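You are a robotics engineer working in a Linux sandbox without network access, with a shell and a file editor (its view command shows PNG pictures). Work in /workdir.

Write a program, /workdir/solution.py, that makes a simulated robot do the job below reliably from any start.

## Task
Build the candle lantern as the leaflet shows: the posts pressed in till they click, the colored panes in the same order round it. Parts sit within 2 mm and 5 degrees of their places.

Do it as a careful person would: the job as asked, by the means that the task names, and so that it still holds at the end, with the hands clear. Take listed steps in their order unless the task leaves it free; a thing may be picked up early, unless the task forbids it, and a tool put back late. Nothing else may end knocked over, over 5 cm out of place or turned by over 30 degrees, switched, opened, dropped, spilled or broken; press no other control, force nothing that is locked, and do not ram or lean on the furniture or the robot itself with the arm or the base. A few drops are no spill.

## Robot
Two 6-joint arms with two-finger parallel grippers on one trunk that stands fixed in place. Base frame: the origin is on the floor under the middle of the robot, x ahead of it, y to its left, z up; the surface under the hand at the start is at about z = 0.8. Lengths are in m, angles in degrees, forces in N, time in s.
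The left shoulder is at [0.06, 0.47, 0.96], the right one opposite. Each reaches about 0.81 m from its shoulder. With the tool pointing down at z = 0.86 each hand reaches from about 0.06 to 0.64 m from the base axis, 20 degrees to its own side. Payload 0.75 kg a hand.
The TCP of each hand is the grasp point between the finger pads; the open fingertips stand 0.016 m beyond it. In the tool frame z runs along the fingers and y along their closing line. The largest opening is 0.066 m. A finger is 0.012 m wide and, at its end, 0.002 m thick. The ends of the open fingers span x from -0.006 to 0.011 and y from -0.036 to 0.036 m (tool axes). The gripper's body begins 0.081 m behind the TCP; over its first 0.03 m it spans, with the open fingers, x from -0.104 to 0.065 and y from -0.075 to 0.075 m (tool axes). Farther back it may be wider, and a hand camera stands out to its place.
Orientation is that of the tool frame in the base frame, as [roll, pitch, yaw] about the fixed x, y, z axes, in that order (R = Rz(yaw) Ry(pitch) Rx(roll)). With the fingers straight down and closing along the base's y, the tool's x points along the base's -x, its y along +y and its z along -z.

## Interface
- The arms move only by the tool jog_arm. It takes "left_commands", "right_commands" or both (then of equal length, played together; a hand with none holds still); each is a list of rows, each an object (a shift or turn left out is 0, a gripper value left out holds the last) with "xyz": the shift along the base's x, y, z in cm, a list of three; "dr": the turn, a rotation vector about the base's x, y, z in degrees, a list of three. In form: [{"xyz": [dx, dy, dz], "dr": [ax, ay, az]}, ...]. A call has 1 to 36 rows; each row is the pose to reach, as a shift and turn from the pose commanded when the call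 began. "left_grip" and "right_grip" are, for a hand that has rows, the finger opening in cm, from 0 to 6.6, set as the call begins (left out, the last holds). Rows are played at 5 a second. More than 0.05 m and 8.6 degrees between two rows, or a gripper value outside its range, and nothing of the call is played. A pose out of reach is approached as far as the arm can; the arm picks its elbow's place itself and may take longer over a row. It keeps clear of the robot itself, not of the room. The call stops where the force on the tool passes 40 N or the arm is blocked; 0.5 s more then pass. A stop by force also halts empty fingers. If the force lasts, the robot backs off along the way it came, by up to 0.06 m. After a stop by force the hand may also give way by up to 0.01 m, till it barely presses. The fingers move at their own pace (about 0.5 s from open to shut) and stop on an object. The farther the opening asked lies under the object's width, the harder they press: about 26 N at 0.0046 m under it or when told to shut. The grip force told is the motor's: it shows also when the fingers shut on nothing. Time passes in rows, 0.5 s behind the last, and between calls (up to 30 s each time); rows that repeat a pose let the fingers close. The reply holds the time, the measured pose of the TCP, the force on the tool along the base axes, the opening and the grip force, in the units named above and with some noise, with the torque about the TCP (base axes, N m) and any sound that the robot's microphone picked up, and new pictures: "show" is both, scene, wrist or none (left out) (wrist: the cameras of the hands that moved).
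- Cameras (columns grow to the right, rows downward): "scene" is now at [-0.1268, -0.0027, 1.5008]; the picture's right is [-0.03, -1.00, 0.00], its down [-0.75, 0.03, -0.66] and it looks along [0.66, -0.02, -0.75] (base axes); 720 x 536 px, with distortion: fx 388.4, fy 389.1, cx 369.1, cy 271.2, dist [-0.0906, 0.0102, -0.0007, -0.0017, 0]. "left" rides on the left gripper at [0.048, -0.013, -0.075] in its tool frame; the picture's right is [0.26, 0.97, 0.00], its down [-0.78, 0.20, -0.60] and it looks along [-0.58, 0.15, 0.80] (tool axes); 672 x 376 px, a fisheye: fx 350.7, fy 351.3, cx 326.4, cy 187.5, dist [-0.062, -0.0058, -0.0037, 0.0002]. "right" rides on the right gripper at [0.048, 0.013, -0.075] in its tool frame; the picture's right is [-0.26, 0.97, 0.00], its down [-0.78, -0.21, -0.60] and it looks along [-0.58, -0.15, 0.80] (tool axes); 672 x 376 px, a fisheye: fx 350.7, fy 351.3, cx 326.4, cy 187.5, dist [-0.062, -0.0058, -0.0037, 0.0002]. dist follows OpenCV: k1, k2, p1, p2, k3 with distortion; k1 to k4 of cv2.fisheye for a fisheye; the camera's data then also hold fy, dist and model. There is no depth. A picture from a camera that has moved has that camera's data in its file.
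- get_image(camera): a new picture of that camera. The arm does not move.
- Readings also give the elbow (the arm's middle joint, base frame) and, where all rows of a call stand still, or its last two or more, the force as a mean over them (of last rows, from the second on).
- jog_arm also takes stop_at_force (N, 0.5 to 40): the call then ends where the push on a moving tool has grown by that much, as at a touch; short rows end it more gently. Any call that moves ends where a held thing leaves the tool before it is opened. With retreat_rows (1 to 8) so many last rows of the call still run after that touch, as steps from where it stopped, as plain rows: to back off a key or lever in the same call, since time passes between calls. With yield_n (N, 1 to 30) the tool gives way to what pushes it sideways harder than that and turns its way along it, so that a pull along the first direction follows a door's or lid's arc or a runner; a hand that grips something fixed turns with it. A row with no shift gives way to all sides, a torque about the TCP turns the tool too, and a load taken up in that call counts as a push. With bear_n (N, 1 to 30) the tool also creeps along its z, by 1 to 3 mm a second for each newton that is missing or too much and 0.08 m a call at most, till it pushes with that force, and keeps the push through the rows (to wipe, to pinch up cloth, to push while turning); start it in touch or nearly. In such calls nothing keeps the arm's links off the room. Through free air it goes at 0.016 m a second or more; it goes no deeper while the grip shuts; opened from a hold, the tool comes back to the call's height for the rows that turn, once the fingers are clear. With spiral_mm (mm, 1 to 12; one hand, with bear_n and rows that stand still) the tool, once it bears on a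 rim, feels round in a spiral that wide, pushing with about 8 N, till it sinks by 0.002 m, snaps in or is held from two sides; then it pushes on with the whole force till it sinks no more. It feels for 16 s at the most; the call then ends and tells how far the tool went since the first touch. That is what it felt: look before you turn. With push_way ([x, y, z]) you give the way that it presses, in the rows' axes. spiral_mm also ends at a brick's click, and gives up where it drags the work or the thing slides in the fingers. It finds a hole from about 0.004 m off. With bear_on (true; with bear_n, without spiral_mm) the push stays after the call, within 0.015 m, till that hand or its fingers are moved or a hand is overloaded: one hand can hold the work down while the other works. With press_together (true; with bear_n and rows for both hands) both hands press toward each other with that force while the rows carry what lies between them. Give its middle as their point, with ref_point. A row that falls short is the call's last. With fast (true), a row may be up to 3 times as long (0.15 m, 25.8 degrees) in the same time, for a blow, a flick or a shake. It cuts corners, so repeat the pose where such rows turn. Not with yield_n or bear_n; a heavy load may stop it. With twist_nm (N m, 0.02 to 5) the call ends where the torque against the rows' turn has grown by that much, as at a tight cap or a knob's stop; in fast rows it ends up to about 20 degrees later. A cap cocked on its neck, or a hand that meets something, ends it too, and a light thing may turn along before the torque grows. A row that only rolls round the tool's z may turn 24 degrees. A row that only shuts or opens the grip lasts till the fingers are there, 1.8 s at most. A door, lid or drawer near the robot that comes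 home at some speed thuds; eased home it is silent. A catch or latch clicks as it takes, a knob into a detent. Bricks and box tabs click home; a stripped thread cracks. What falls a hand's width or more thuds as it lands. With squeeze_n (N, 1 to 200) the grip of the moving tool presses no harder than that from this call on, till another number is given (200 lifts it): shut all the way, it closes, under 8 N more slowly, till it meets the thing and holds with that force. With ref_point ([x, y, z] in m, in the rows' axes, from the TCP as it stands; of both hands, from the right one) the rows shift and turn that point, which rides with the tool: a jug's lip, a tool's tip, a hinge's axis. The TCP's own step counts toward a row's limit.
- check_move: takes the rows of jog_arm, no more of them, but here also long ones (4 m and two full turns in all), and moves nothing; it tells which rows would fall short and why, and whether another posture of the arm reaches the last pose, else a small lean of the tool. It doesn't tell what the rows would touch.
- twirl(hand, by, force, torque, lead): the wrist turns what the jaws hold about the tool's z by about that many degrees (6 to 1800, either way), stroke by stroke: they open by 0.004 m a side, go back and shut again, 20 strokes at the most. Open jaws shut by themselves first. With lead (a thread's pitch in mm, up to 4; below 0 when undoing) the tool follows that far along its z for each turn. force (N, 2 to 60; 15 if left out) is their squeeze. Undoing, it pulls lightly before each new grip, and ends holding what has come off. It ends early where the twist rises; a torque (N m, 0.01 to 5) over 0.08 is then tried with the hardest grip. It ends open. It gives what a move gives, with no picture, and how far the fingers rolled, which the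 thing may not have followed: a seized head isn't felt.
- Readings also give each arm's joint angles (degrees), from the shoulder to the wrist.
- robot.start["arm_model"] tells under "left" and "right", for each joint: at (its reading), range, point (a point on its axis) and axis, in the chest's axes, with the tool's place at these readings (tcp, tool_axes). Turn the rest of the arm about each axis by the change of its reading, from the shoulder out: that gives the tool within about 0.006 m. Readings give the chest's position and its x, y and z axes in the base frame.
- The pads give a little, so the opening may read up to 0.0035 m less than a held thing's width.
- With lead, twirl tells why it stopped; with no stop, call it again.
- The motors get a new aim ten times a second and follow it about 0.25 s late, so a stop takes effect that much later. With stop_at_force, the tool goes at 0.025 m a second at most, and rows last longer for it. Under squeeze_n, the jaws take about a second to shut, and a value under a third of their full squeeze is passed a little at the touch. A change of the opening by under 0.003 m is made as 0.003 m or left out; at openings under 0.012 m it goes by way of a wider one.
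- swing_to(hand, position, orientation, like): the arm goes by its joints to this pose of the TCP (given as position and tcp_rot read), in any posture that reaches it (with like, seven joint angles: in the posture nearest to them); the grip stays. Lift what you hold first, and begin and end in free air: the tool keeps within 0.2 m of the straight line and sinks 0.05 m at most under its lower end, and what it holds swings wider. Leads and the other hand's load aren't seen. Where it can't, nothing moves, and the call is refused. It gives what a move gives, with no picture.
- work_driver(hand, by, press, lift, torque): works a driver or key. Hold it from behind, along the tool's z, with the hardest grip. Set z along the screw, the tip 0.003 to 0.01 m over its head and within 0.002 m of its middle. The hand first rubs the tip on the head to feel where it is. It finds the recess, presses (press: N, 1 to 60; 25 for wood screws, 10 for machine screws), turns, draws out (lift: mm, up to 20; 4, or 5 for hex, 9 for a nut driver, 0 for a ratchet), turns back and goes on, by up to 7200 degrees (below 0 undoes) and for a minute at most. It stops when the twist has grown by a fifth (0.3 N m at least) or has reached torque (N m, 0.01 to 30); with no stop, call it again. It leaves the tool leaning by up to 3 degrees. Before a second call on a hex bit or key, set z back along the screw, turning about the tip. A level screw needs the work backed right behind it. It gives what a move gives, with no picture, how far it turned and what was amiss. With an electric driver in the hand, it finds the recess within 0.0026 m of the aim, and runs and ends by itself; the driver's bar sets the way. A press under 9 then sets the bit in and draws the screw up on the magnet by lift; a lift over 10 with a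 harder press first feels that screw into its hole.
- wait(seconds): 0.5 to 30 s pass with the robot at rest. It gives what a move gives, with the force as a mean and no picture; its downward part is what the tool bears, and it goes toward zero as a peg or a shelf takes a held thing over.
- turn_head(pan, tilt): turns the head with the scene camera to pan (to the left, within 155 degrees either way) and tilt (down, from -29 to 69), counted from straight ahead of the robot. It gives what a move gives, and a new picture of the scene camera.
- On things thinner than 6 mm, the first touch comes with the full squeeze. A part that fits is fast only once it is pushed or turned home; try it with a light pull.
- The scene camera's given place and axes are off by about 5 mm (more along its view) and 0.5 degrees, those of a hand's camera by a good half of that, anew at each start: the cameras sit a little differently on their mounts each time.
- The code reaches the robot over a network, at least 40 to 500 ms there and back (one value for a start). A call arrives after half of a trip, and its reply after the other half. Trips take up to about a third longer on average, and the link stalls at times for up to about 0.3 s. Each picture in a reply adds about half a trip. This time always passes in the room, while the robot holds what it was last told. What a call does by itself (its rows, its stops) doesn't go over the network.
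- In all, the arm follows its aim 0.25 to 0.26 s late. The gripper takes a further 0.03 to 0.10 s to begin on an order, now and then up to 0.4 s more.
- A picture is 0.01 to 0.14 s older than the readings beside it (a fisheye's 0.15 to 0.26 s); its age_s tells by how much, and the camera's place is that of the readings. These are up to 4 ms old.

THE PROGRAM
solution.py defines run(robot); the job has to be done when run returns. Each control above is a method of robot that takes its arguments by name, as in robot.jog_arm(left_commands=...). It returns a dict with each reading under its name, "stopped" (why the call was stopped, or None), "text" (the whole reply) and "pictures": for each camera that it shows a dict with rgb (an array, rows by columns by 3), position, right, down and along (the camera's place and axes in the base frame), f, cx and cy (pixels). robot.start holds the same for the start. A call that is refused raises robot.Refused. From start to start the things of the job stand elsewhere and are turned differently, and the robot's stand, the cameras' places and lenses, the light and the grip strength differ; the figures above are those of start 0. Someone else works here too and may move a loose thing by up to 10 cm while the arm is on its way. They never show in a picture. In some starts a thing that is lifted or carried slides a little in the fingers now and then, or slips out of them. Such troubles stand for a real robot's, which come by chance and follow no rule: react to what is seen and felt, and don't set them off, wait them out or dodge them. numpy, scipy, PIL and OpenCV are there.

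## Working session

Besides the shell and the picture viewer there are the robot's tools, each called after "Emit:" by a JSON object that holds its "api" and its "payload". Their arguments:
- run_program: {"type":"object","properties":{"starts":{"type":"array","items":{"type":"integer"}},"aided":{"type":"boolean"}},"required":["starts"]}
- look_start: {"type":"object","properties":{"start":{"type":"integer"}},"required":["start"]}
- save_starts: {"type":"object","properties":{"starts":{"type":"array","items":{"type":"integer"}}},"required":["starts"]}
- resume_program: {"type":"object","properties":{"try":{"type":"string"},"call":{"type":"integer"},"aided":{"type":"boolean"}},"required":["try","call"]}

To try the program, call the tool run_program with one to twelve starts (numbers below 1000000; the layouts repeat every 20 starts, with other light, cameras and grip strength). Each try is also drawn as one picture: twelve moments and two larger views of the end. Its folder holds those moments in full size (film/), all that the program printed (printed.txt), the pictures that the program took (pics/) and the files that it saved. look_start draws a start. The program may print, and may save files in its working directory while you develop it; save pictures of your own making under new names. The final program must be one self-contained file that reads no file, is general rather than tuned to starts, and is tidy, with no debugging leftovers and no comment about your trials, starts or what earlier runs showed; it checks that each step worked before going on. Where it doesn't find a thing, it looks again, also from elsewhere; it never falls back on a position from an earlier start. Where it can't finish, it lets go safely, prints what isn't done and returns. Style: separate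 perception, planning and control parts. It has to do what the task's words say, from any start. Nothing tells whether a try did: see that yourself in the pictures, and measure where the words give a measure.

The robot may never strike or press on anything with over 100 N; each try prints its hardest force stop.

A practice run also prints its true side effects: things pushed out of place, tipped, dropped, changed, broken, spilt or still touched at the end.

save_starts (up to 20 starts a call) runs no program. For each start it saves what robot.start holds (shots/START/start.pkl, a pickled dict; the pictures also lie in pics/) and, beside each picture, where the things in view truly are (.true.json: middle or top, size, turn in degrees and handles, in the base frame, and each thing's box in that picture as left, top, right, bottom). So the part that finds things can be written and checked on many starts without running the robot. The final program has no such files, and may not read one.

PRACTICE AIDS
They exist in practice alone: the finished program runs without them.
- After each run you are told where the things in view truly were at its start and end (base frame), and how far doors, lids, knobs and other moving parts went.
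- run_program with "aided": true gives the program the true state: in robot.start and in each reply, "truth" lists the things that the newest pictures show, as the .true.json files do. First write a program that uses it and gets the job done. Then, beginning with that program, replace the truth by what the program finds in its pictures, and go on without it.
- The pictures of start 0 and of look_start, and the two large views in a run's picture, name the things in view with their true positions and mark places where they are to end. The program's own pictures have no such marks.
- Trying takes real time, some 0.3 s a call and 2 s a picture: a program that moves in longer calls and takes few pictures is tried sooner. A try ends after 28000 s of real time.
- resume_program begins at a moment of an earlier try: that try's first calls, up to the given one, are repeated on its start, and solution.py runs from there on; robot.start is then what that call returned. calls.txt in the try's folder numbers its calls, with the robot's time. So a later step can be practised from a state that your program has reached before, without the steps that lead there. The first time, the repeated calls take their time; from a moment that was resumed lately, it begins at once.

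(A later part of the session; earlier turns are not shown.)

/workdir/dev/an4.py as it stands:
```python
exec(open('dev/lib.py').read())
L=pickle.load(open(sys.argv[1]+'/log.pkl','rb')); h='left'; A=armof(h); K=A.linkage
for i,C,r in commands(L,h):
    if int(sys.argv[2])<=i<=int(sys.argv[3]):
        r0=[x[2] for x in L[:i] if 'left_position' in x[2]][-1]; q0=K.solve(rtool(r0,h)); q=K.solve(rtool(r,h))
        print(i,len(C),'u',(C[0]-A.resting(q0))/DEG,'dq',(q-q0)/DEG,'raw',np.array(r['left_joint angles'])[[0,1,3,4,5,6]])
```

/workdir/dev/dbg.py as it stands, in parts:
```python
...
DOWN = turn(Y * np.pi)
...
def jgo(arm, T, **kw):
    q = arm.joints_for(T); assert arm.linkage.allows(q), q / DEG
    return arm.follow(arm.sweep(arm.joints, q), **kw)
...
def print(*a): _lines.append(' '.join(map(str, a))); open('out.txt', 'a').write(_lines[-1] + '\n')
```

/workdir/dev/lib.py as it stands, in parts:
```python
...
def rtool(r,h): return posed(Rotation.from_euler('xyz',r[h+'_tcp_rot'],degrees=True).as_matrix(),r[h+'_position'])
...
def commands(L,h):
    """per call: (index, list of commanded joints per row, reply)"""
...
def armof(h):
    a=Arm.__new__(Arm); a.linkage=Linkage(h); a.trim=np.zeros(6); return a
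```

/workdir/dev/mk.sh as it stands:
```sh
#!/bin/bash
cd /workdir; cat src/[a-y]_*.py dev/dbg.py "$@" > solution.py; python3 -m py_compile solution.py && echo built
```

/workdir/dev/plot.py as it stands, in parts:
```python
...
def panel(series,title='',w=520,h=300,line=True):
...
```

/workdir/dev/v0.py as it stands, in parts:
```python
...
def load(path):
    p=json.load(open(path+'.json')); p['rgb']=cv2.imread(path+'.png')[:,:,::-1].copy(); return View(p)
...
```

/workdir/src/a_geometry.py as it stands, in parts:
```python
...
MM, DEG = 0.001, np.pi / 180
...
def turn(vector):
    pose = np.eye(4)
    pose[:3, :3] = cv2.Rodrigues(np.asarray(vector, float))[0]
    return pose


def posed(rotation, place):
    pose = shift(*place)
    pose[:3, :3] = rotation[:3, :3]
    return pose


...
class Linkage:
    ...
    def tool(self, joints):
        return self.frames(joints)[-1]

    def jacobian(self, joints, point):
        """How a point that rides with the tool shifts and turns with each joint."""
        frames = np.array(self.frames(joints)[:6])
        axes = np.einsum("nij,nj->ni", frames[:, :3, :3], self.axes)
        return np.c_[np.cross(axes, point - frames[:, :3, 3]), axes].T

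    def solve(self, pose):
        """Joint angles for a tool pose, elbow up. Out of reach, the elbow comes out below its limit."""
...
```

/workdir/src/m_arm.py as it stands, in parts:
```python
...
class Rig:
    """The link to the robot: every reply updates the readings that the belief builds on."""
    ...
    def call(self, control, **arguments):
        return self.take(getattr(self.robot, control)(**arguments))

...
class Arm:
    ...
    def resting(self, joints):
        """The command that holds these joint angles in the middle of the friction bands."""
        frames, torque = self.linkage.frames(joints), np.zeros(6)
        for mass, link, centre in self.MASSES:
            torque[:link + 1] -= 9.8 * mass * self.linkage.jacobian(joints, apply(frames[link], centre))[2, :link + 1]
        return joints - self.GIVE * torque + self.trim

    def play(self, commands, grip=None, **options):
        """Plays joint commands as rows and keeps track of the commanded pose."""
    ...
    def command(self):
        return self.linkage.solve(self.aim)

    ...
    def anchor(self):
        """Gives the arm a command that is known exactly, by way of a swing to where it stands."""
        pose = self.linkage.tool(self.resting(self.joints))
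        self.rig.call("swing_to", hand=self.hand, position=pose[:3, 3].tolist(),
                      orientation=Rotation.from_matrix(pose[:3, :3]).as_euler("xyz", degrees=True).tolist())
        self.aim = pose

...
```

```bash
cd /workdir && python3 dev/an4.py runs/012_start4 17 80 | cut -c1-200; head -60 runs/012_start4/out.txt | cut -c1-250
```

```text
17 11 u [ 3.92  5.23 -8.3  -0.3   3.42  1.12] dq [ 29.61  37.57 -64.91  -0.7   27.81   6.36] raw [ 53.6  47.5  20.8   5.  114.4  31.9]
18 6 u [ -0.3   -4.93  15.39  -0.21 -10.9    0.18] dq [ -0.21  -3.56  26.87  -0.04 -23.23  -0.07] raw [53.4 44.3 46.9  4.9 91.5 31.8]
20 7 u [ 0.04  0.82  1.45 -0.21 -1.27  0.13] dq [ 0.01  0.74  3.48 -0.2  -4.22  0.04] raw [53.4 45.  50.4  4.8 87.3 31.9]
22 4 u [-0.04  1.07 -0.8   0.08 -0.11  0.02] dq [-0.01  0.25 -0.23  0.05  0.06 -0.01] raw [53.4 45.2 50.3  4.8 87.3 31.9]
23 4 u [-0.28  0.52 -0.69  0.03 -0.17  0.03] dq [-0.02  0.18 -0.8   0.15  0.29  0.02] raw [53.4 45.4 49.5  4.9 87.6 31.9]
24 21 u [-0.28  0.52  0.42 -0.12 -0.46  0.01] dq [-0.05  0.14 -0.12 -0.03  0.12 -0.04] raw [53.3 45.5 49.5  4.9 87.6 31.8]
25 21 u [-0.07  0.52  0.42 -0.09 -0.59  0.05] dq [-0.02 -0.16  0.53  0.01 -0.73 -0.07] raw [53.3 45.5 49.6  5.  87.2 31.8]
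26 4 u [-0.23 -0.52  0.87 -0.1   0.15  0.12] dq [ 0.02  0.07 -0.01 -0.    0.89  0.05] raw [53.3 45.5 49.8  4.9 87.9 31.8]
27 4 u [-0.19  1.02 -0.91 -0.1  -0.75  0.07] dq [-0.03  0.52 -0.78  0.02 -0.47  0.06] raw [53.3 46.  49.1  5.  87.4 31.9]
28 4 u [-0.16 -1.04  1.1  -0.12 -0.27  0.01] dq [-0.01 -0.11  0.35  0.   -0.23 -0.03] raw [53.3 45.9 49.3  5.  87.3 31.9]
29 4 u [ 0.06 -1.07  1.04 -0.12 -0.04  0.04] dq [-0.01 -0.04  0.51  0.02 -0.24 -0.04] raw [53.3 45.8 49.9  5.  87.  31.9]
30 4 u [ 0.06 -1.16  0.86 -0.14  0.2   0.07] dq [ 0.05 -0.39  0.12 -0.04  0.76  0.09] raw [53.3 45.5 50.   5.  87.7 31.9]
31 4 u [-0.26  0.52 -0.9  -0.1  -0.57 -0.02] dq [-0.04  0.11 -1.    0.   -0.4  -0.11] raw [53.3 45.5 49.1  5.  87.2 31.9]
32 4 u [-0.12 -0.52  1.23 -0.11 -0.15  0.09] dq [-0.   -0.08  0.94  0.02 -0.28  0.05] raw [53.2 45.5 49.9  5.  87.  31.8]
33 4 u [ 0.07 -0.52  0.74 -0.12  0.12  0.05] dq [-0.01 -0.02  0.43 -0.01 -0.05 -0.03] raw [53.2 45.5 50.3  5.  87.  31.8]
35 21 u [ 0.22 -0.52 -0.14 -0.11  0.16  0.08] dq [ 0.06 -0.02 -0.12 -0.08  0.19  0.07] raw [53.3 45.4 50.3  4.9 87.1 31.9]
36 21 u [ 0.18 -0.14 -0.42 -0.03 -0.02  0.  ] dq [ 0.03 -0.02 -0.21  0.08  0.18 -0.06] raw [53.3 45.4 50.2  5.  87.3 31.9]
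37 21 u [-0.06  0.34 -0.42 -0.11 -0.21  0.06] dq [ 0.   -0.06 -0.3  -0.02  0.14  0.03] raw [53.3 45.4 49.7  5.  87.6 31.9]
38 21 u [-0.05  0.52 -0.04 -0.09 -0.34  0.04] dq [-0.03  0.07 -0.07  0.05  0.09 -0.02] raw [53.3 45.5 49.6  5.  87.6 31.9]
39 21 u [-0.05  0.52 -0.16 -0.14 -0.43  0.06] dq [-0.    0.04 -0.11 -0.    0.07  0.  ] raw [53.3 45.5 49.5  5.  87.7 31.9]
40 21 u [-0.04  0.52 -0.08 -0.14 -0.5   0.05] dq [-0.07  0.16 -0.43  0.01 -0.08 -0.06] raw [53.3 45.6 49.2  5.  87.6 31.9]
41 4 u [ 0.28  0.52  0.87 -0.15 -0.42  0.11] dq [ 0.05 -0.05  0.24  0.   -0.2   0.03] raw [53.3 45.6 49.4  5.  87.4 31.9]
42 4 u [-0.12 -0.52  0.87 -0.15 -0.22  0.08] dq [-0.01 -0.06  0.25  0.05 -0.1  -0.02] raw [53.3 45.6 49.5  5.  87.4 31.9]
43 4 u [-0.28 -0.52  0.77 -0.2  -0.12  0.11] dq [-0.04  0.05 -0.08 -0.01  0.39  0.08] raw [53.2 45.6 49.5  5.  87.7 31.9]
44 19 u [ 0.12  0.52 -0.03 -0.2  -0.51  0.03] dq [-0.01  0.06 -0.34  0.01 -0.09 -0.  ] raw [53.2 45.6 49.3  5.  87.5 31.8]
45 4 u [ 0.28  0.48  0.82 -0.21 -0.42  0.03] dq [ 0.04 -0.04  0.44 -0.06 -0.13  0.02] raw [53.2 45.6 49.6  5.  87.5 31.8]
46 21 u [ 0.1  -0.08  0.42 -0.14 -0.29  0.02] dq [ 0.   -0.16  0.5  -0.06 -0.06 -0.01] raw [53.3 45.6 49.9  4.9 87.6 31.9]
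47 8 u [-0.    0.7   0.   -0.08 -0.24  0.03] dq [ 0.02  0.46 -0.22  0.14 -0.2   0.  ] raw [53.3 45.9 50.   5.1 87.2 31.9]
48 8 u [ 0.   -0.7   0.   -0.22 -0.04  0.03] dq [ 0.   -0.05 -0.19 -0.07 -0.07  0.01] raw [53.3 45.8 49.8  5.  87.1 31.8]
50 4 u [ 0.28 -1.02  0.69 -0.15  0.04  0.02] dq [ 0.   -0.2   0.51  0.05 -0.23 -0.02] raw [53.3 45.6 50.3  5.1 86.9 31.8]
51 4 u [ 0.04 -0.97  0.42 -0.2   0.26  0.04] dq [-0.02 -0.14  0.18 -0.03  0.1  -0.02] raw [53.3 45.5 50.4  5.  87.  31.8]
52 21 u [ 0.15 -0.51 -0.42 -0.17  0.16  0.05] dq [ 0.04 -0.12 -0.06 -0.16 -0.08  0.05] raw [53.3 45.5 50.3  4.9 87.  31.9]
53 20 u [ 0.28 -0.26 -0.37 -0.01  0.24  0.  ] dq [ 0.06  0.04 -0.16  0.04  0.56 -0.01] raw [53.4 45.4 50.2  4.9 87.5 31.9]
54 4 u [ 0.13  0.52 -0.96 -0.05 -0.32  0.02] dq [ 0.02  0.13 -0.33 -0.01 -0.39  0.01] raw [53.4 45.4 50.1  4.9 86.9 31.9]
55 21 u [-0.07 -0.48  0.42 -0.04  0.08  0.01] dq [ 0.01 -0.19  0.05  0.02  0.36  0.03] raw [53.4 45.4 49.9  4.9 87.5 31.9]
56 4 u [-0.28  0.52 -0.71 -0.06 -0.29 -0.03] dq [-0.05  0.21 -0.76  0.1  -0.22 -0.03] raw [53.4 45.6 49.1  5.1 87.3 31.9]
57 4 u [-0.28 -0.52  1.05 -0.16 -0.06  0.01] dq [0.02 0.08 0.36 0.04 0.   0.  ] raw [53.3 45.6 49.7  5.1 87.2 31.9]
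58 4 u [-0.28 -0.52  0.75 -0.21 -0.07  0.01] dq [-0.04 -0.04  0.63 -0.02 -0.21 -0.17] raw [53.3 45.6 50.2  5.1 87.  31.7]
59 21 u [-0.15 -0.52 -0.08 -0.19  0.14  0.18] dq [-0.03 -0.1   0.02 -0.11 -0.09 -0.02] raw [53.3 45.5 50.2  5.  87.  31.7]
60 21 u [ 0.12 -0.52  0.22 -0.08  0.23  0.2 ] dq [ 0.01 -0.07  0.04  0.    0.03  0.01] raw [53.3 45.4 50.2  5.  87.  31.7]
61 14 u [ 0.13 -0.52 -0.09 -0.09  0.2   0.19] dq [ 0.04 -0.11  0.04 -0.06  0.34  0.06] raw [53.3 45.4 50.1  4.9 87.4 31.8]
63 4 u [ 0.28  0.52 -0.73 -0.02 -0.15  0.13] dq [-0.    0.15 -0.86  0.    0.36 -0.06] raw [53.3 45.5 49.4  4.9 87.7 31.8]
64 21 u [ 0.09  0.52  0.37 -0.03 -0.5   0.18] dq [-0.02  0.06  0.25  0.11 -0.15  0.06] raw [53.4 45.5 49.7  5.  87.5 31.8]
65 14 u [-0.04  0.52  0.12 -0.14 -0.36  0.12] dq [ 0.01  0.05 -0.   -0.05 -0.13  0.01] raw [53.4 45.5 49.8  5.  87.3 31.8]
66 21 u [ 0.01 -0.13  0.42 -0.08 -0.23  0.12] dq [-0.02 -0.13  0.48  0.05 -0.26 -0.05] raw [53.3 45.5 50.1  5.  87.2 31.7]
67 8 u [ 0.    0.7   0.   -0.14  0.04  0.16] dq [-0.    0.5   0.01 -0.01 -0.15 -0.03] raw [53.3 45.9 50.2  5.  87.  31.7]
68 7 u [-0.33 -0.85  1.07  0.36 -0.75 -0.43] dq [-0.31 -0.65  2.23  0.69 -2.32 -0.52] raw [53.  45.2 52.5  5.7 84.6 31.2]
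69 6 u [-0.03  0.35  0.25 -0.02 -0.04  0.15] dq [ 0.02 -0.08  0.18 -0.05 -0.19  0.01] raw [53.  45.2 52.5  5.7 84.5 31.2]
70 6 u [-0.01  1.33  0.64 -0.19  0.12  0.  ] dq [-0.01 -0.01  0.01 -0.   -0.   -0.01] raw [53.  45.2 52.6  5.6 84.5 31.2]
71 6 u [ 0.01  1.64  0.97 -0.37 -0.02  0.02] dq [ 0.01 -0.12  0.25 -0.05 -0.21 -0.01] raw [53.  45.  52.9  5.6 84.2 31.2]
72 6 u [-0.    2.09  0.99 -0.47  0.12  0.02] dq [ 0.11  0.13 -0.24 -0.26  0.26  0.05] raw [53.1 45.2 52.7  5.3 84.5 31.2]
73 6 u [-0.08  2.27  1.54 -0.43 -0.24 -0.01] dq [ 0.21 -0.15  0.29 -0.41 -0.24  0.02] raw [53.3 45.1 52.8  4.9 84.3 31.2]
74 2 u [ 0.  0.  0.  0. -0.  0.] dq [-0.01 -0.02 -0.01  0.05  0.12 -0.  ] raw [53.3 45.1 52.8  5.  84.5 31.2]
76 5 u [ 0.01  0.02  0.01 -0.05 -0.12  0.  ] dq [-0.02  0.02 -0.    0.24 -0.4  -0.05] raw [53.3 45.1 52.8  5.2 84.1 31.2]
77 8 u [-0.   -1.19 -2.26  0.02  2.43 -0.17] dq [ -0.03  -0.64 -12.24   0.24  13.02  -0.22] raw [53.3 44.5 40.5  5.5 97.1 30.9]
79 5 u [-0.    1.94 -7.05 -0.03  5.49 -0.19] dq [ -0.05   5.06 -17.58   0.01  12.58   0.  ] raw [ 53.3  49.5  23.1   5.4 109.6  30.9]
80 14 u [-3.7  -4.59  7.33  0.19 -3.12 -1.63] dq [-38.04 -43.11  75.66   0.38 -32.77 -13.97] raw [15.2  6.4 98.8  5.8 76.8 17. ]
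  look 5 left plinth:245/1.00
  look 7 left plinth:279/0.94
  look 10 left post0:75/0.88
  look 16 left post0:204/0.94
held [0.69 1.34 1.57] mm [ 0.2 -0.9  0.2] deg
  look 19 left plinth:117/0.94 post0:203/0.91
  look 21 left plinth:127/0.89 post0:202/0.93
  align 12 [[0.7, -0.9, -2.3], [0.6, -0.6, -1.0], [-0.3, 1.7, -3.4]] [[-2.9, 3.9, -4.3], [-0.9, 1.1, -0.2]]
 pre [-0.24  0.1  10.19] mm [-0.3  0.2  0.2] deg
  look 34 left plinth:129/0.90 post0:204/0.93
 see [-0.52  0.19 10.04] mm [-0.1  0.4 -0. ] deg
  align 12 [[-0.1, -0.9, 2.0], [0.1, -1.0, 1.1], [0.5, -0.4, -0.1]] [[-1.7, 1.7, -2.4], [-0.7, 0.4, -0.5]]
 hov [-0.8  -0.3  11.54] mm [-0.2  0.5  0. ] deg
 dip [0.48 0.15 8.28] mm [-0.3  0.4  0. ] deg
   #47 t106 F [0.6, -1.5, 1.7] w 0.0152 
 up  [0.96 1.51 9.73] mm [0.  0.3 0. ] deg
  look 49 left plinth:133/0.92 post0:200/0.91
  align 12 [[-0.5, 0.3, 2.4], [0.4, -0.5, 3.1], [0.7, -1.6, 2.7]] [[-0.2, -0.3, 1.5], [-0.0, -0.4, 1.0]]
 pre [-0.74 -1.11 11.88] mm [-0.1  0.7 -0.2] deg
  look 62 left plinth:130/0.90 post0:201/0.92
 see [-0.54 -0.56 11.91] mm [ 0.1  0.9 -0.1] deg
  align 5 [[0.5, -1.3, 0.1], [-0.9, 0.8, -2.9], [-0.2, 0.3, -1.1]] [[-0.6, 0.7, -0.6], [0.1, -0.1, 0.6]]
 hov [ 0.33  0.34 11.38] mm [ 0.2  0.7 -0.1] deg
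 dip [-0.01 -0.08  6.54] mm [-0.1  0.9 -0.1] deg
   #67 t163 F [1.1, -2.8, 1.3] w 0.0152 
RESULT 0 True 1
 in #68 t165 F [0.2, -0.9, 0.7] w 0.0152 
 in [0.44 0.28 1.2 ] mm [ 0.1 -0.  -0.2] deg
 F8 #69 t167 F [4.8, -4.6, 10.8] w 0.0152 
    [0.46 0.4  1.02] mm [ 0.2 -0.  -0.3] deg
 F14 #70 t168 F [2.0, -3.5, 12.5] w 0.0152 
    [0.32 0.45 1.02] mm [ 0.2 -0.  -0.3] deg
 F20 #71 t170 F [4.9, -5.6, 15.8] w 0.0152 
    [0.15 0.49 0.95] mm [ 0.3 -0.  -0.3] deg
 F26 #72 t172 F [-3.8, 4.2, 15.7] w 0.0152 
    [-0.1   0.34  0.92] mm [ 0.3  0.3 -0.4] deg
 F32 #73 t174 F [-3.6, 3.9, 17.8] w 0.0152 
    [-0.05  0.23  0.87] mm [ 0.6  0.6 -0.6] deg
  look 75 left plinth:131/0.93 post0:201/0.96
after [-0.13 -0.21  1.22] mm [ 0.6  0.6 -0.7] deg [0.12 1.7  1.68] mm [ 0.6 -0.2  0.2] deg [([0.368, 0.017, 0.87], -114.0, 1)] [([0.345, 0.08, 0.809], -114.0, 0)]
  look 78 left plinth:91/0.96 post0:84/0.82
free [-0.26  0.28  0.1 ] mm [-0.1 -0.1 -0.1] deg [([0.369, 0.017, 0.87], -114.0, 0)]
  look 81 left post1:77/0.90
  look 87 left post1:197/0.96
held [0.22 0.79 1.35] mm [ 0.3 -0.4 -0.5] deg
  look 90 left plinth:51/0.98 post1:198/0.94
  look 92 left plinth:57/0.95 post1:200/0.91
  align 3 [[2.0, -1.0, -1.8], [1.3, -1.1, 0.4], [0.1, 0.0, -0.2]] [[1.3, -1.1, 0.4], [0.1, 0.0, -0.2]]
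 pre [ 0.19  0.51 12.24] mm [-0.3 -0.2 -0. ] deg
  look 95 left plinth:60/0.93 post1:198/0.94
 see [ 0.15  2.65 12.56] mm [ 0.1 -0.1  0.1] deg
  align 12 [[-2.0, 0.9, -0.6], [0.1, -1.1, 3.0], [-0.7, -0.7, 1.0]] [[-0.2, -0.1, 0.4], [-0.2, -0.0, 0.3]]
 hov [-0.09  0.38 11.7 ] mm [-0.  0.  0.] deg
 dip [-0.85 -0.76  9.63] mm [-0.6  0.2  0.1] deg
   #108 t246 F [-0.2, 1.0, 4.6] w 0.0154 
 up  [-0.12  0.24 11.53] mm [-0.3  0.   0.1] deg
  look 110 left plinth:55/0.89 post1:203/0.92
  align 12 [[1.2, -0.8, 0.7], [0.1, 0.4, -0.8], [-1.9, 1.6, -0.6]] [[-1.0, 0.9, 0.1], [1.3, -1.4, 0.2]]
 pre [ 1.19  2.54 14.04] mm [-0.1 -0.   0.3] deg
  look 123 left plinth:59/0.95 post1:202/0.94
```

```bash
cd /workdir && python3 - <<'E'
import pickle
L=pickle.load(open('runs/012_start4/log.pkl','rb'))
for i in (22,23,35,36): print(L[i][0], str(L[i][1])[:300]); print(L[i][2]['text'][:1500]); print()
import json
print(pickle.load(open('shots/0/start.pkl','rb'))['arm_model']['left'])
E
```

```text
jog_arm {'left_commands': [{'xyz': [0.1942284796204785, -0.17158755155802785, -0.6212282624210141], 'dr': [0.19157419960186542, 0.14251604413233282, 0.055855096878983664]}, {'xyz': [0.1942284796204785, -0.17158755155802785, -0.6212282624210141], 'dr': [0.19157419960186542, 0.14251604413233282, 0.05585509687
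time_s: 37.4
left_position: [0.3712, 0.0235, 0.9014]
left_tcp_rot: [-177.4, -4.9, 158.8]
left_contact_force: [-3.9, 4.9, -0.8]
left_moment: [-0.03, -0.02, 0.0]
left_width: 0.0154
left_grasp_force: 25.6
left_joint angles: [53.4, 45.2, 0.0, 50.3, 4.8, 87.3, 31.9]
left_elbow: [0.212, 0.2652, 1.1289]
right_position: [0.3002, -0.6, 1.0803]
right_tcp_rot: [-179.7, 0.0, -180.0]
right_contact_force: [-1.0, 0.1, -0.2]
right_moment: [0.0, 0.0, 0.01]
right_width: 0.066
right_grasp_force: 0.1
right_joint angles: [-28.2, -16.3, 0.0, 103.4, -0.3, 92.8, -28.3]
right_elbow: [0.0358, -0.4569, 1.2651]
left joints allow a turn about the tool's z of: [200.0, -140.0]
chest position: [-0.0001, -0.0001, 0.9601]
chest axes: [[1.0, 0.0, 0.0], [0.0, 1.0, 0.0], [0.0, 0.0, 1.0]]
head pan, tilt: [16.3, 58.0]

jog_arm {'left_commands': [{'xyz': [0.34091867046062707, 0.0072343217473042065, -0.08285196210914281], 'dr': [-0.14425113347847698, -0.10781927890194407, 0.2895290134371408]}, {'xyz': [0.34091867046062707, 0.0072343217473042065, -0.08285196210914281], 'dr': [-0.14425113347847698, -0.10781927890194407, 0.289
time_s: 38.8
left_position: [0.3721, 0.0217, 0.9038]
left_tcp_rot: [-177.1, -4.7, 158.8]
left_contact_force: [-1.7, 1.5, 0.3]
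left_moment: [0.07, 0.02, 0.03]
left_width: 0.0154
left_grasp_force: 26.2
left_joint angles: [53.4, 45.4, 0.0, 49.5, 4.9, 87.6, 31.9]
left_elbow: [0.212, 0.2649, 1.1281]
right_position: [0.3002, -0.6, 1.0802]
right_tcp_rot: [-179.7, 0.0, -180.0]
right_contact_force: [-1.6, -0.1, -0.5]
right_moment: [0.0, -0.01, -0.05]
right_width: 0.066
right_grasp_force: 0.1
right_joint angles: [-28.2, -16.3, 0.0, 103.4, -0.3, 92.8, -28.3]
right_elbow: [0.0358, -0.4569, 1.2651]
left joints allow a turn about the tool's z of: [200.0, -140.0]
chest position: [-0.0001, -0.0001, 0.9601]
chest axes: [[1.0, 0.0, 0.0], [0.0, 1.0, 0.0], [0.0, 0.0, 1.0]]
head pan, tilt: [16.3, 58.0]

jog_arm {'left_commands': [{'xyz': [-0.1504478382594765, -0.13482474967499228, 0.3845162640256583], 'dr': [-0.31710274397478544, -0.23582924589868537, -0.21044300071567826]}, {'xyz': [-0.1504478382594765, -0.13482474967499228, 0.3845162640256583], 'dr': [-0.31710274397478544, -0.23582924589868537, -0.210443
time_s: 65.3
left_position: [0.3716, 0.0236, 0.8994]
left_tcp_rot: [-177.4, -5.0, 158.9]
left_contact_force: [0.7, 0.0, 0.5]
left_moment: [-0.02, -0.03, -0.01]
left_width: 0.0154
left_grasp_force: 25.8
left_joint angles: [53.3, 45.4, 0.0, 50.3, 4.9, 87.1, 31.9]
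left_elbow: [0.213, 0.265, 1.1278]
right_position: [0.3002, -0.6001, 1.08]
right_tcp_rot: [-179.7, 0.0, -179.9]
right_contact_force: [0.2, -0.4, 0.3]
right_moment: [0.0, -0.03, 0.01]
right_width: 0.066
right_grasp_force: 0.1
right_joint angles: [-28.2, -16.2, 0.0, 103.4, -0.3, 92.8, -28.3]
right_elbow: [0.0358, -0.4569, 1.2651]
left joints allow a turn about the tool's z of: [200.0, -140.0]
chest position: [-0.0001, -0.0001, 0.9601]
chest axes: [[1.0, 0.0, 0.0], [0.0, 1.0, 0.0], [0.0, 0.0, 1.0]]
head pan, tilt: [16.3, 58.0]

jog_arm {'left_commands': [{'xyz': [-0.028445699599533025, -0.2541568954109719, 0.27699031334638136], 'dr': [-0.41727357273189514, -0.3100540383762448, -0.18232050639797198]}, {'xyz': [-0.028445699599533025, -0.2541568954109719, 0.27699031334638136], 'dr': [-0.41727357273189514, -0.3100540383762448, -0.1823
time_s: 70.1
left_position: [0.3713, 0.0231, 0.9007]
left_tcp_rot: [-177.3, -5.0, 158.8]
left_contact_force: [-1.5, 1.7, -1.2]
left_moment: [-0.05, -0.07, 0.01]
left_width: 0.0154
left_grasp_force: 25.6
left_joint angles: [53.3, 45.4, 0.0, 50.2, 5.0, 87.3, 31.9]
left_elbow: [0.213, 0.265, 1.1278]
right_position: [0.3002, -0.6001, 1.08]
right_tcp_rot: [-179.7, 0.0, -179.9]
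right_contact_force: [-0.6, 0.0, 0.3]
right_moment: [-0.01, -0.02, -0.01]
right_width: 0.066
right_grasp_force: 0.0
right_joint angles: [-28.2, -16.2, 0.0, 103.4, -0.3, 92.8, -28.3]
right_elbow: [0.0358, -0.4569, 1.2651]
left joints allow a turn about the tool's z of: [200.0, -140.0]
chest position: [-0.0001, -0.0001, 0.9601]
chest axes: [[1.0, 0.0, 0.0], [0.0, 1.0, 0.0], [0.0, 0.0, 1.0]]
head pan, tilt: [16.3, 58.0]

{'at': [51.79, 16.43, 0.0, 77.15, 0.11, 87.69, 51.5], 'range': [[-175.0, 175.0], [-104.0, 70.0], [0.0, 0.0], [2.0, 178.0], [-175.0, 175.0], [-105.0, 126.0], [-175.0, 175.0]], 'point': [[0.06, 0.47, -0.048], [0.06, 0.47, 0.0], [0.06, 0.47, 0.0], [0.1478, 0.3584, 0.2709], [0.2713, 0.2016, 0.2584], [0.333, 0.1232, 0.2521], [0.3314, 0.1249, 0.1474]], 'axis': [[0.0, 0.0, -1.0], [0.7857, 0.6186, 0.0], [0.0, 0.0, 0.0], [0.7857, 0.6186, 0.0], [-0.6174, 0.7842, 0.0625], [0.7857, 0.6187, -0.0019], [0.0152, -0.0162, 0.9998]], 'slides': [False, False, False, False, False, False, False], 'tcp': [0.3301, 0.1264, 0.0524], 'tool_axes': [[-0.9999, 0.0041, 0.0145], [0.0043, 0.9999, 0.0162], [-0.0144, 0.0162, -0.9998]]}
```

```bash
cd /workdir && cat dev/plot.py && cat > dev/x4.py <<'E'
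def experiment(robot):
    rig = Rig(robot); L, R = rig.arms['left'], rig.arms['right']
    for a in (L, R): a.anchor()
    jgo(R, posed(DOWN, (.3, -.6, 1.08)))
    jgo(L, posed(turn(Z * -30 * DEG) @ DOWN, (.37, .08, 1.02)), grip=0.015)
    base = L.command.copy()
    for j in (4, 2, 1, 0, 3):
        for k in [*range(1, 15), *range(14, -15, -1), *range(-14, 1)]:
            L.play([base + np.eye(6)[j] * k * .1 * DEG])
E
dev/mk.sh dev/x4.py
```

```text
import numpy as np, cv2
COL=[(200,80,0),(0,100,255),(0,160,0),(0,0,200),(160,0,160),(120,120,0),(0,0,0)]
def panel(series,title='',w=520,h=300,line=True):
    im=np.full((h,w,3),255,np.uint8)
    S=[(np.arange(len(s)),np.asarray(s,float)) if not isinstance(s,tuple) else (np.asarray(s[0],float),np.asarray(s[1],float)) for s in series]
    x0=min(np.nanmin(s[0]) for s in S);x1=max(np.nanmax(s[0]) for s in S);y0=min(np.nanmin(s[1]) for s in S);y1=max(np.nanmax(s[1]) for s in S)
    if y1-y0<1e-9:y1=y0+1
    if x1-x0<1e-9:x1=x0+1
    X=lambda x:int(55+(x-x0)/(x1-x0)*(w-65)); Y=lambda y:int(h-22-(y-y0)/(y1-y0)*(h-42))
    def ticks(a,b):
        st=10**np.floor(np.log10((b-a)/4)); st*= [m for m in (1,2,5,10) if (b-a)/(st*m)<=8][0]
        return np.arange(np.ceil(a/st)*st,b+1e-12,st)
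    for t in ticks(y0,y1): cv2.line(im,(55,Y(t)),(w-10,Y(t)),(220,220,220)); cv2.putText(im,f'{t:.5g}' if abs(t)>1e-9 else '0',(2,Y(t)+4),0,0.38,(0,0,0))
    for t in ticks(x0,x1): cv2.line(im,(X(t),20),(X(t),h-22),(220,220,220)); cv2.putText(im,f'{t:.4g}' if abs(t)>1e-9 else '0',(X(t)-10,h-6),0,0.38,(0,0,0))
    for k,(xs,ys) in enumerate(S):
        P=[(X(a),Y(b)) for a,b in zip(xs,ys) if np.isfinite(a+b)]
        if line: cv2.polylines(im,[np.array(P)],False,COL[k%7],1,cv2.LINE_AA)
        for p in P: cv2.circle(im,p,1 if line else 2,COL[k%7],-1)
    cv2.putText(im,title,(60,14),0,0.5,(0,0,0))
    return im
def grid(ps,cols,out):
    ps=list(ps)
    while len(ps)%cols: ps.append(np.full_like(ps[0],255))
    cv2.imwrite(out,np.vstack([np.hstack(ps[i:i+cols]) for i in range(0,len(ps),cols)]))
built
```

Emit:
{"api": "run_program", "payload": {"starts": [4], "aided": true}}

```text
start 4: the program ran to its end; ended at 233 s after 294 calls; force stops 0; side effects: none; picture: runs/013_start4/film.png
truly, at the start (base frame, m): lantern plinth middle [0.345, 0.08, 0.809], turned -114.0 degrees; votive candle middle [0.369, 0.306, 0.832], turned -104.0 degrees; blue pane middle [0.357, -0.27, 0.857], turned -89.0 degrees; pink pane middle [0.457, -0.269, 0.857], turned -89.0 degrees; yellow pane middle [0.307, -0.271, 0.857], turned -89.0 degrees; green pane middle [0.407, -0.269, 0.857], turned -89.0 degrees; lantern top middle [0.323, -0.105, 0.836], turned 135.0 degrees; grooved post middle [0.427, 0.495, 0.87], turned -91.0 degrees; grooved post middle [0.425, 0.425, 0.87], turned -91.0 degrees; grooved post middle [0.424, 0.355, 0.87], turned -91.0 degrees; grooved post middle [0.422, 0.285, 0.87], turned -91.0 degrees; pane board middle [0.381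, -0.205, 0.81], turned -89.0 degrees; leaflet middle [0.608, -0.19, 0.933], turned -90.0 degrees; self-inking stamp middle [0.55, 0.22, 0.835], turned -90.0 degrees; open ink pad middle [0.555, 0.11, 0.807], turned -90.0 degrees; post board middle [0.369, 0.391, 0.81], turned -91.0 degrees
truly, at the end (base frame, m): lantern plinth middle [0.345, 0.08, 0.809], turned -114.0 degrees; votive candle middle [0.369, 0.306, 0.832], turned -104.0 degrees; blue pane middle [0.357, -0.27, 0.857], turned -89.0 degrees; pink pane middle [0.457, -0.269, 0.857], turned -89.0 degrees; yellow pane middle [0.307, -0.271, 0.857], turned -89.0 degrees; green pane middle [0.407, -0.269, 0.857], turned -89.0 degrees; lantern top middle [0.323, -0.105, 0.836], turned 135.0 degrees; grooved post middle [0.427, 0.495, 0.87], turned -91.0 degrees; grooved post middle [0.425, 0.425, 0.87], turned -91.0 degrees; grooved post middle [0.424, 0.355, 0.87], turned -91.0 degrees; grooved post middle [0.422, 0.285, 0.87], turned -91.0 degrees; open ink pad middle [0.555, 0.11, 0.807], turned -90.0 degrees; self-inking stamp middle [0.55, 0.22, 0.835], turned -90.0 degrees; rubber stamp middle [0.55, 0.3, 0.834], turned -90.0 degrees; blunt pencil middle [0.647, 0.12, 0.803], turned 0.0 degrees; pane board middle [0.381, -0.205, 0.81], turned -89.0 degrees
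```

```bash
cd /workdir && cat > dev/an5.py <<'E'
exec(open('dev/lib.py').read()); exec(open('dev/plot.py').read())
L=pickle.load(open(sys.argv[1]+'/log.pkl','rb')); h='left'; A=armof(h); K=A.linkage
C=commands(L,h)[1:]
cmd=np.array([c[1][-1] for c in C]); q=np.array([K.solve(rtool(c[2],h)) for c in C]); raw=np.array([np.array(c[2]['left_joint angles'])[[0,1,3,4,5,6]] for c in C])
tau=np.array([K.jacobian(qq,K.tool(qq)[:3,3]).T@np.r_[c[2]['left_contact_force'],c[2]['left_moment']] for qq,c in zip(q,C)])
ps=[]
for j in range(6):
    r=A.resting(q[0])[j]-q[0,j]
    ps.append(panel([(cmd[:,j]-r-q[0,j])/DEG,(q[:,j]-q[0,j])/DEG,raw[:,j]-raw[:5,j].mean()],'q%d cmd/ik/raw'%j,w=900,h=200)); ps.append(panel([tau[:,j]],'tau%d'%j,w=600,h=200))
cv2.imwrite('tmp/p.png',np.vstack([np.hstack(ps[i:i+2]) for i in range(0,12,2)]))
E
python3 dev/an5.py runs/013_start4
```

```text
(no output)
```

View /workdir/tmp/p.png

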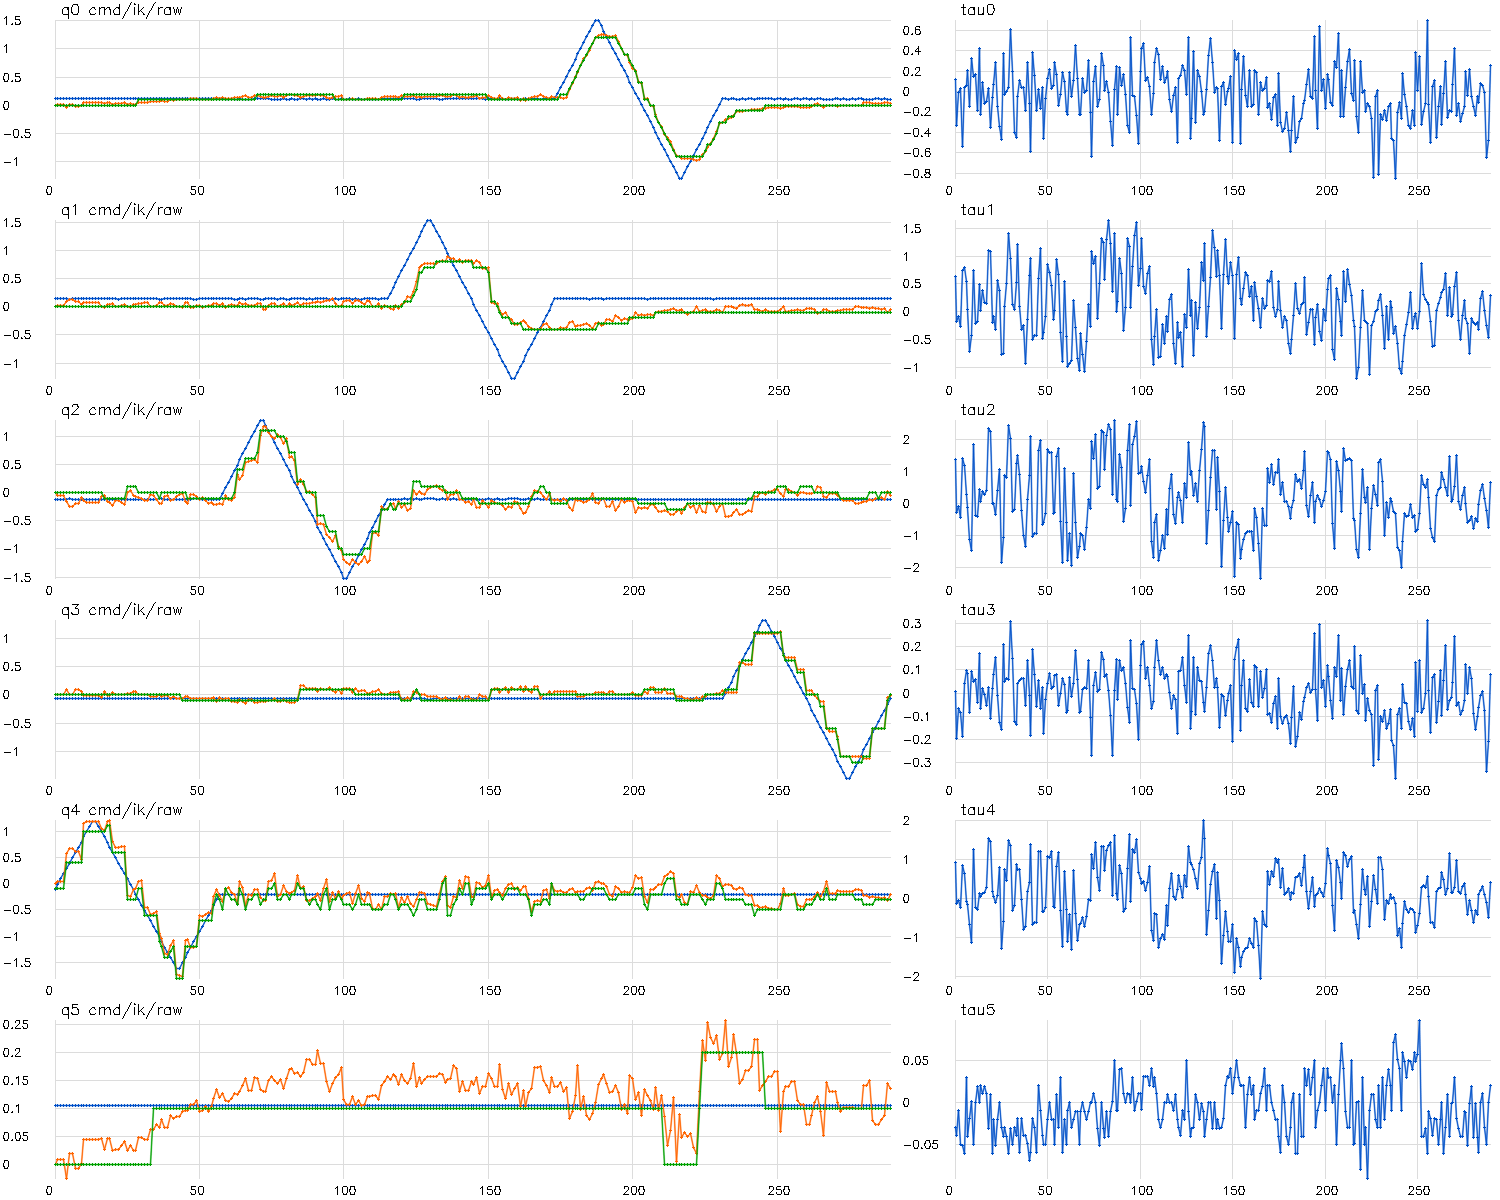

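```bash
cd /workdir && cat >> dev/an5.py <<'E'
if len(sys.argv)>2:
  for i in range(int(sys.argv[2]),int(sys.argv[3])):
    print(i,'cmd',(cmd[i]-cmd[0])[:5]/DEG,'raw',(raw[i]-raw[0])[:5].round(1),'ik4 %.2f'%((q[i,4]-q[0,4])/DEG),'F',C[i][2]['left_contact_force'],C[i][2]['left_moment'],'t',C[i][2]['time_s'])
E
python3 dev/an5.py runs/013_start4 0 34;python3 dev/an5.py runs/013_start4 58 80
```

```text
0 cmd [0. 0. 0. 0. 0.] raw [0. 0. 0. 0. 0.] ik4 0.00 F [-3.1, 3.6, -1.9] [0.0, -0.04, -0.03] t 9.7
1 cmd [ 0.   0.   0.  -0.   0.1] raw [0. 0. 0. 0. 0.] ik4 0.03 F [1.2, -0.3, 0.6] [0.08, 0.0, -0.04] t 10.5
2 cmd [ 0.   0.   0.  -0.   0.2] raw [0. 0. 0. 0. 0.] ik4 0.03 F [0.3, -0.3, 0.3] [0.07, -0.02, -0.01] t 11.2
3 cmd [ 0.   0.   0.  -0.   0.3] raw [0. 0. 0. 0. 0.] ik4 0.03 F [1.0, -1.2, 0.9] [0.12, -0.01, -0.05] t 12.0
4 cmd [ 0.   0.   0.  -0.   0.4] raw [0.  0.  0.  0.  0.5] ik4 0.58 F [-2.0, 4.4, -2.2] [-0.08, -0.01, -0.05] t 12.8
5 cmd [ 0.  -0.   0.  -0.   0.5] raw [0.  0.  0.  0.  0.5] ik4 0.66 F [-2.1, 2.7, -2.1] [-0.06, 0.01, -0.06] t 13.6
6 cmd [ 0.   0.   0.  -0.   0.6] raw [0.  0.  0.  0.  0.5] ik4 0.66 F [0.0, -0.3, -1.1] [-0.05, 0.04, 0.03] t 14.3
7 cmd [ 0.   0.   0.  -0.   0.7] raw [0.  0.  0.  0.  0.5] ik4 0.60 F [0.2, -0.8, 0.0] [-0.01, 0.01, -0.04] t 15.1
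8 cmd [ 0.   0.   0.  -0.   0.8] raw [0.  0.  0.  0.  0.5] ik4 0.60 F [2.5, -2.6, 2.0] [0.06, 0.02, -0.02] t 15.8
9 cmd [ 0.   0.   0.  -0.   0.9] raw [0.  0.  0.  0.  0.5] ik4 0.46 F [3.3, -5.2, 1.8] [0.1, 0.03, 0.0] t 16.6
10 cmd [0. 0. 0. 0. 1.] raw [0.  0.  0.  0.  1.1] ik4 1.15 F [-4.4, 5.2, -2.5] [-0.07, -0.05, -0.05] t 17.4
11 cmd [0.  0.  0.  0.  1.1] raw [0.  0.  0.  0.  1.1] ik4 1.17 F [0.6, -1.3, 0.7] [0.04, 0.02, 0.0] t 18.2
12 cmd [ 0.   0.   0.  -0.   1.2] raw [0.  0.  0.  0.  1.1] ik4 1.17 F [1.3, -1.1, 0.7] [0.03, 0.06, 0.02] t 19.0
13 cmd [ 0.   0.   0.  -0.   1.3] raw [0.  0.  0.  0.  1.1] ik4 1.17 F [-1.0, -0.1, -1.0] [0.02, 0.02, 0.0] t 19.8
14 cmd [ 0.   0.   0.  -0.   1.3] raw [0.  0.  0.  0.  1.1] ik4 1.17 F [0.2, 0.4, 0.0] [0.01, 0.03, 0.02] t 20.5
15 cmd [ 0.   0.   0.  -0.   1.2] raw [0.  0.  0.  0.  1.1] ik4 1.17 F [-0.5, 0.3, -0.8] [0.03, 0.0, 0.01] t 21.3
16 cmd [0.  0.  0.  0.  1.1] raw [0.  0.  0.  0.  1.1] ik4 1.06 F [-0.3, 0.7, -0.4] [-0.01, 0.04, 0.02] t 22.1
17 cmd [0. 0. 0. 0. 1.] raw [ 0.   0.  -0.1  0.   1.1] ik4 1.01 F [-0.8, 1.3, -0.5] [0.0, -0.02, 0.01] t 22.8
18 cmd [0.  0.  0.  0.  0.9] raw [ 0.   0.  -0.1  0.   1.2] ik4 1.19 F [-5.1, 6.4, -3.4] [-0.07, -0.03, -0.03] t 23.6
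19 cmd [ 0.   0.   0.  -0.   0.8] raw [ 0.   0.  -0.1  0.   1.2] ik4 1.21 F [-4.3, 6.5, -3.3] [-0.07, -0.02, 0.01] t 24.4
20 cmd [ 0.   0.   0.  -0.   0.7] raw [ 0.   0.  -0.1  0.   0.7] ik4 0.81 F [0.0, 0.4, 0.6] [0.05, 0.12, -0.06] t 25.1
21 cmd [ 0.   0.   0.  -0.   0.6] raw [ 0.   0.  -0.1  0.   0.7] ik4 0.69 F [-0.2, 0.1, 0.2] [-0.02, 0.06, -0.02] t 25.9
22 cmd [ 0.  -0.   0.  -0.   0.5] raw [ 0.   0.  -0.1  0.   0.7] ik4 0.69 F [0.2, -1.0, 0.9] [0.02, 0.09, -0.05] t 26.7
23 cmd [0.  0.  0.  0.  0.4] raw [ 0.   0.  -0.1  0.   0.7] ik4 0.70 F [0.2, 0.3, -1.0] [0.02, 0.09, -0.02] t 27.4
24 cmd [ 0.   0.   0.  -0.   0.3] raw [ 0.   0.  -0.1  0.   0.7] ik4 0.71 F [-1.9, 3.5, -1.2] [0.02, 0.03, 0.0] t 28.2
25 cmd [ 0.   0.   0.  -0.   0.2] raw [ 0.   0.   0.1  0.  -0.2] ik4 -0.24 F [5.1, -4.8, 2.6] [0.05, 0.09, -0.03] t 29.1
26 cmd [0.  0.  0.  0.  0.1] raw [ 0.   0.   0.1  0.  -0.2] ik4 -0.25 F [1.3, -2.7, 1.9] [-0.04, 0.06, -0.04] t 29.8
27 cmd [0. 0. 0. 0. 0.] raw [ 0.   0.   0.1  0.  -0.2] ik4 -0.12 F [-2.4, 3.2, -0.8] [-0.09, 0.02, -0.03] t 30.6
28 cmd [ 0.   0.   0.   0.  -0.1] raw [ 0.   0.   0.1  0.  -0.2] ik4 -0.10 F [-1.5, 2.0, -1.4] [-0.08, 0.03, -0.04] t 31.4
29 cmd [ 0.   0.   0.  -0.  -0.2] raw [0.1 0.  0.  0.  0. ] ik4 0.03 F [-4.8, 6.1, -3.9] [-0.09, 0.01, -0.06] t 32.1
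30 cmd [ 0.   0.   0.   0.  -0.3] raw [0.1 0.  0.  0.  0. ] ik4 0.05 F [-5.3, 4.8, -2.9] [-0.09, 0.03, -0.03] t 32.9
31 cmd [ 0.   0.   0.   0.  -0.4] raw [ 0.1  0.   0.   0.  -0.5] ik4 -0.46 F [0.9, -1.6, 0.1] [0.0, 0.11, -0.05] t 33.7
32 cmd [ 0.   0.   0.   0.  -0.5] raw [ 0.1  0.   0.   0.  -0.5] ik4 -0.46 F [1.5, -0.5, 0.3] [0.05, 0.1, -0.03] t 34.4
33 cmd [ 0.   0.   0.   0.  -0.6] raw [ 0.1  0.   0.   0.  -0.5] ik4 -0.59 F [-2.0, 4.1, -1.6] [-0.04, 0.04, -0.04] t 35.3
58 cmd [ 0.   0.   0.1  0.  -0.1] raw [ 0.1  0.  -0.1 -0.1 -0.4] ik4 -0.33 F [3.9, -5.3, 2.8] [0.07, 0.07, -0.06] t 54.6
59 cmd [-0.   0.   0.2  0.  -0.1] raw [ 0.1  0.  -0.1 -0.1  0. ] ik4 -0.11 F [-2.5, 2.9, -1.7] [-0.06, -0.04, -0.02] t 55.4
60 cmd [-0.   0.   0.3  0.  -0.1] raw [ 0.1  0.  -0.1 -0.1 -0.1] ik4 -0.08 F [1.5, -1.1, 1.3] [0.06, 0.06, -0.05] t 56.1
61 cmd [ 0.   0.   0.4  0.  -0.1] raw [ 0.1  0.  -0.1 -0.1 -0.2] ik4 -0.18 F [4.1, -4.4, 2.9] [0.06, 0.07, -0.01] t 56.9
62 cmd [-0.  -0.   0.5  0.  -0.1] raw [ 0.1  0.   0.  -0.1 -0.2] ik4 -0.21 F [0.8, -1.6, 2.0] [-0.03, -0.03, 0.0] t 57.7
63 cmd [-0.  -0.   0.6  0.  -0.1] raw [ 0.1  0.   0.4 -0.1 -0.3] ik4 -0.39 F [4.5, -5.4, 2.8] [0.06, 0.07, -0.03] t 58.5
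64 cmd [ 0.   0.   0.7  0.  -0.1] raw [ 0.1  0.   0.4 -0.1  0. ] ik4 0.04 F [-2.6, 3.0, -1.0] [-0.06, -0.04, -0.02] t 59.2
65 cmd [-0.   0.   0.8  0.  -0.1] raw [ 0.1  0.   0.4 -0.1 -0.1] ik4 -0.08 F [0.7, -2.3, 1.0] [0.05, 0.05, -0.01] t 60.0
66 cmd [-0.  -0.   0.9  0.  -0.1] raw [ 0.1  0.   0.6 -0.1 -0.4] ik4 -0.41 F [3.5, -4.8, 2.6] [0.07, 0.07, -0.01] t 60.9
67 cmd [-0.   0.   1.   0.  -0.1] raw [ 0.1  0.   0.6 -0.1 -0.2] ik4 -0.21 F [2.7, -2.5, 2.7] [0.04, 0.06, -0.05] t 61.6
68 cmd [-0.   0.   1.1 -0.  -0.1] raw [ 0.1  0.   0.6 -0.1 -0.2] ik4 -0.23 F [2.5, -2.4, 1.3] [0.03, 0.04, -0.01] t 62.4
69 cmd [ 0.   0.   1.2  0.  -0.1] raw [ 0.1  0.   0.6 -0.1 -0.1] ik4 -0.12 F [1.5, -2.3, 2.0] [0.07, 0.01, 0.0] t 63.2
70 cmd [ 0.  -0.   1.3 -0.  -0.1] raw [ 0.2  0.   0.7 -0.1 -0.1] ik4 -0.11 F [2.5, -3.1, 2.8] [0.04, 0.07, -0.01] t 64.0
71 cmd [ 0.  -0.   1.4 -0.  -0.1] raw [ 0.2  0.   1.1 -0.1 -0.3] ik4 -0.27 F [1.3, -1.6, 1.2] [-0.06, -0.02, -0.02] t 64.9
72 cmd [ 0.  -0.   1.4 -0.  -0.1] raw [ 0.2  0.   1.1 -0.1 -0.2] ik4 -0.33 F [-0.6, -0.2, -0.4] [-0.06, -0.02, -0.01] t 65.7
73 cmd [ 0.  -0.   1.3 -0.  -0.1] raw [ 0.2  0.   1.1 -0.1 -0.2] ik4 -0.33 F [0.3, 0.3, 0.4] [-0.04, -0.06, 0.0] t 66.4
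74 cmd [ 0.   0.   1.2  0.  -0.1] raw [ 0.2  0.   1.1 -0.1  0. ] ik4 0.03 F [-2.8, 5.6, -3.0] [-0.04, -0.05, 0.0] t 67.2
75 cmd [-0.   0.   1.1 -0.  -0.1] raw [ 0.2  0.   1.1 -0.1  0. ] ik4 0.06 F [-2.9, 3.3, -2.4] [-0.06, -0.06, 0.01] t 68.0
76 cmd [-0.   0.   1.   0.  -0.1] raw [ 0.2  0.   1.1 -0.1  0.1] ik4 0.18 F [-5.0, 5.5, -2.9] [-0.02, -0.03, 0.0] t 68.7
77 cmd [-0.  -0.   0.9  0.  -0.1] raw [ 0.2  0.   1.  -0.1 -0.2] ik4 -0.24 F [-1.2, 2.1, 0.1] [0.0, 0.1, -0.03] t 69.5
78 cmd [-0.   0.   0.8  0.  -0.1] raw [ 0.2  0.   1.  -0.1 -0.2] ik4 -0.21 F [-0.3, 0.8, -1.0] [0.01, 0.09, -0.05] t 70.3
79 cmd [ 0.   0.   0.7  0.  -0.1] raw [ 0.2  0.   1.  -0.1 -0.1] ik4 -0.03 F [-5.0, 5.1, -3.6] [-0.07, -0.02, 0.0] t 71.0
```

```bash
cd /workdir && cat > dev/x4.py <<'E'
def experiment(robot):
    rig = Rig(robot); L, R = rig.arms['left'], rig.arms['right']
    for a in (L, R): a.anchor()
    jgo(R, posed(DOWN, (.3, -.6, 1.08)))
    jgo(L, posed(turn(Z * -30 * DEG) @ DOWN, (.37, .08, 1.02)), grip=0.015)
    base = L.command.copy(); P0 = L.tool
    def show(tag):
        r = rig.reply; print(tag, 't%.1f' % r['time_s'], ((L.tool - P0)[:3, 3] / MM).round(1), np.array(r['left_joint angles'])[[0, 1, 3, 4, 5, 6]], r['left_contact_force'])
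    for i in range(14): rig.call('wait', seconds=.5); show('wait')
    for i in range(14): L.play([base]); show('zero')
    for i in range(6): L.play([base] * 8); show('zero8')
    for k in (1, 2, 3, 4):
        L.play([base + np.eye(6)[4] * k * .15 * DEG]); show('q4 step')
        for i in range(4): rig.call('wait', seconds=.5); show('wait')
E
dev/mk.sh dev/x4.py
```

```text
built
```

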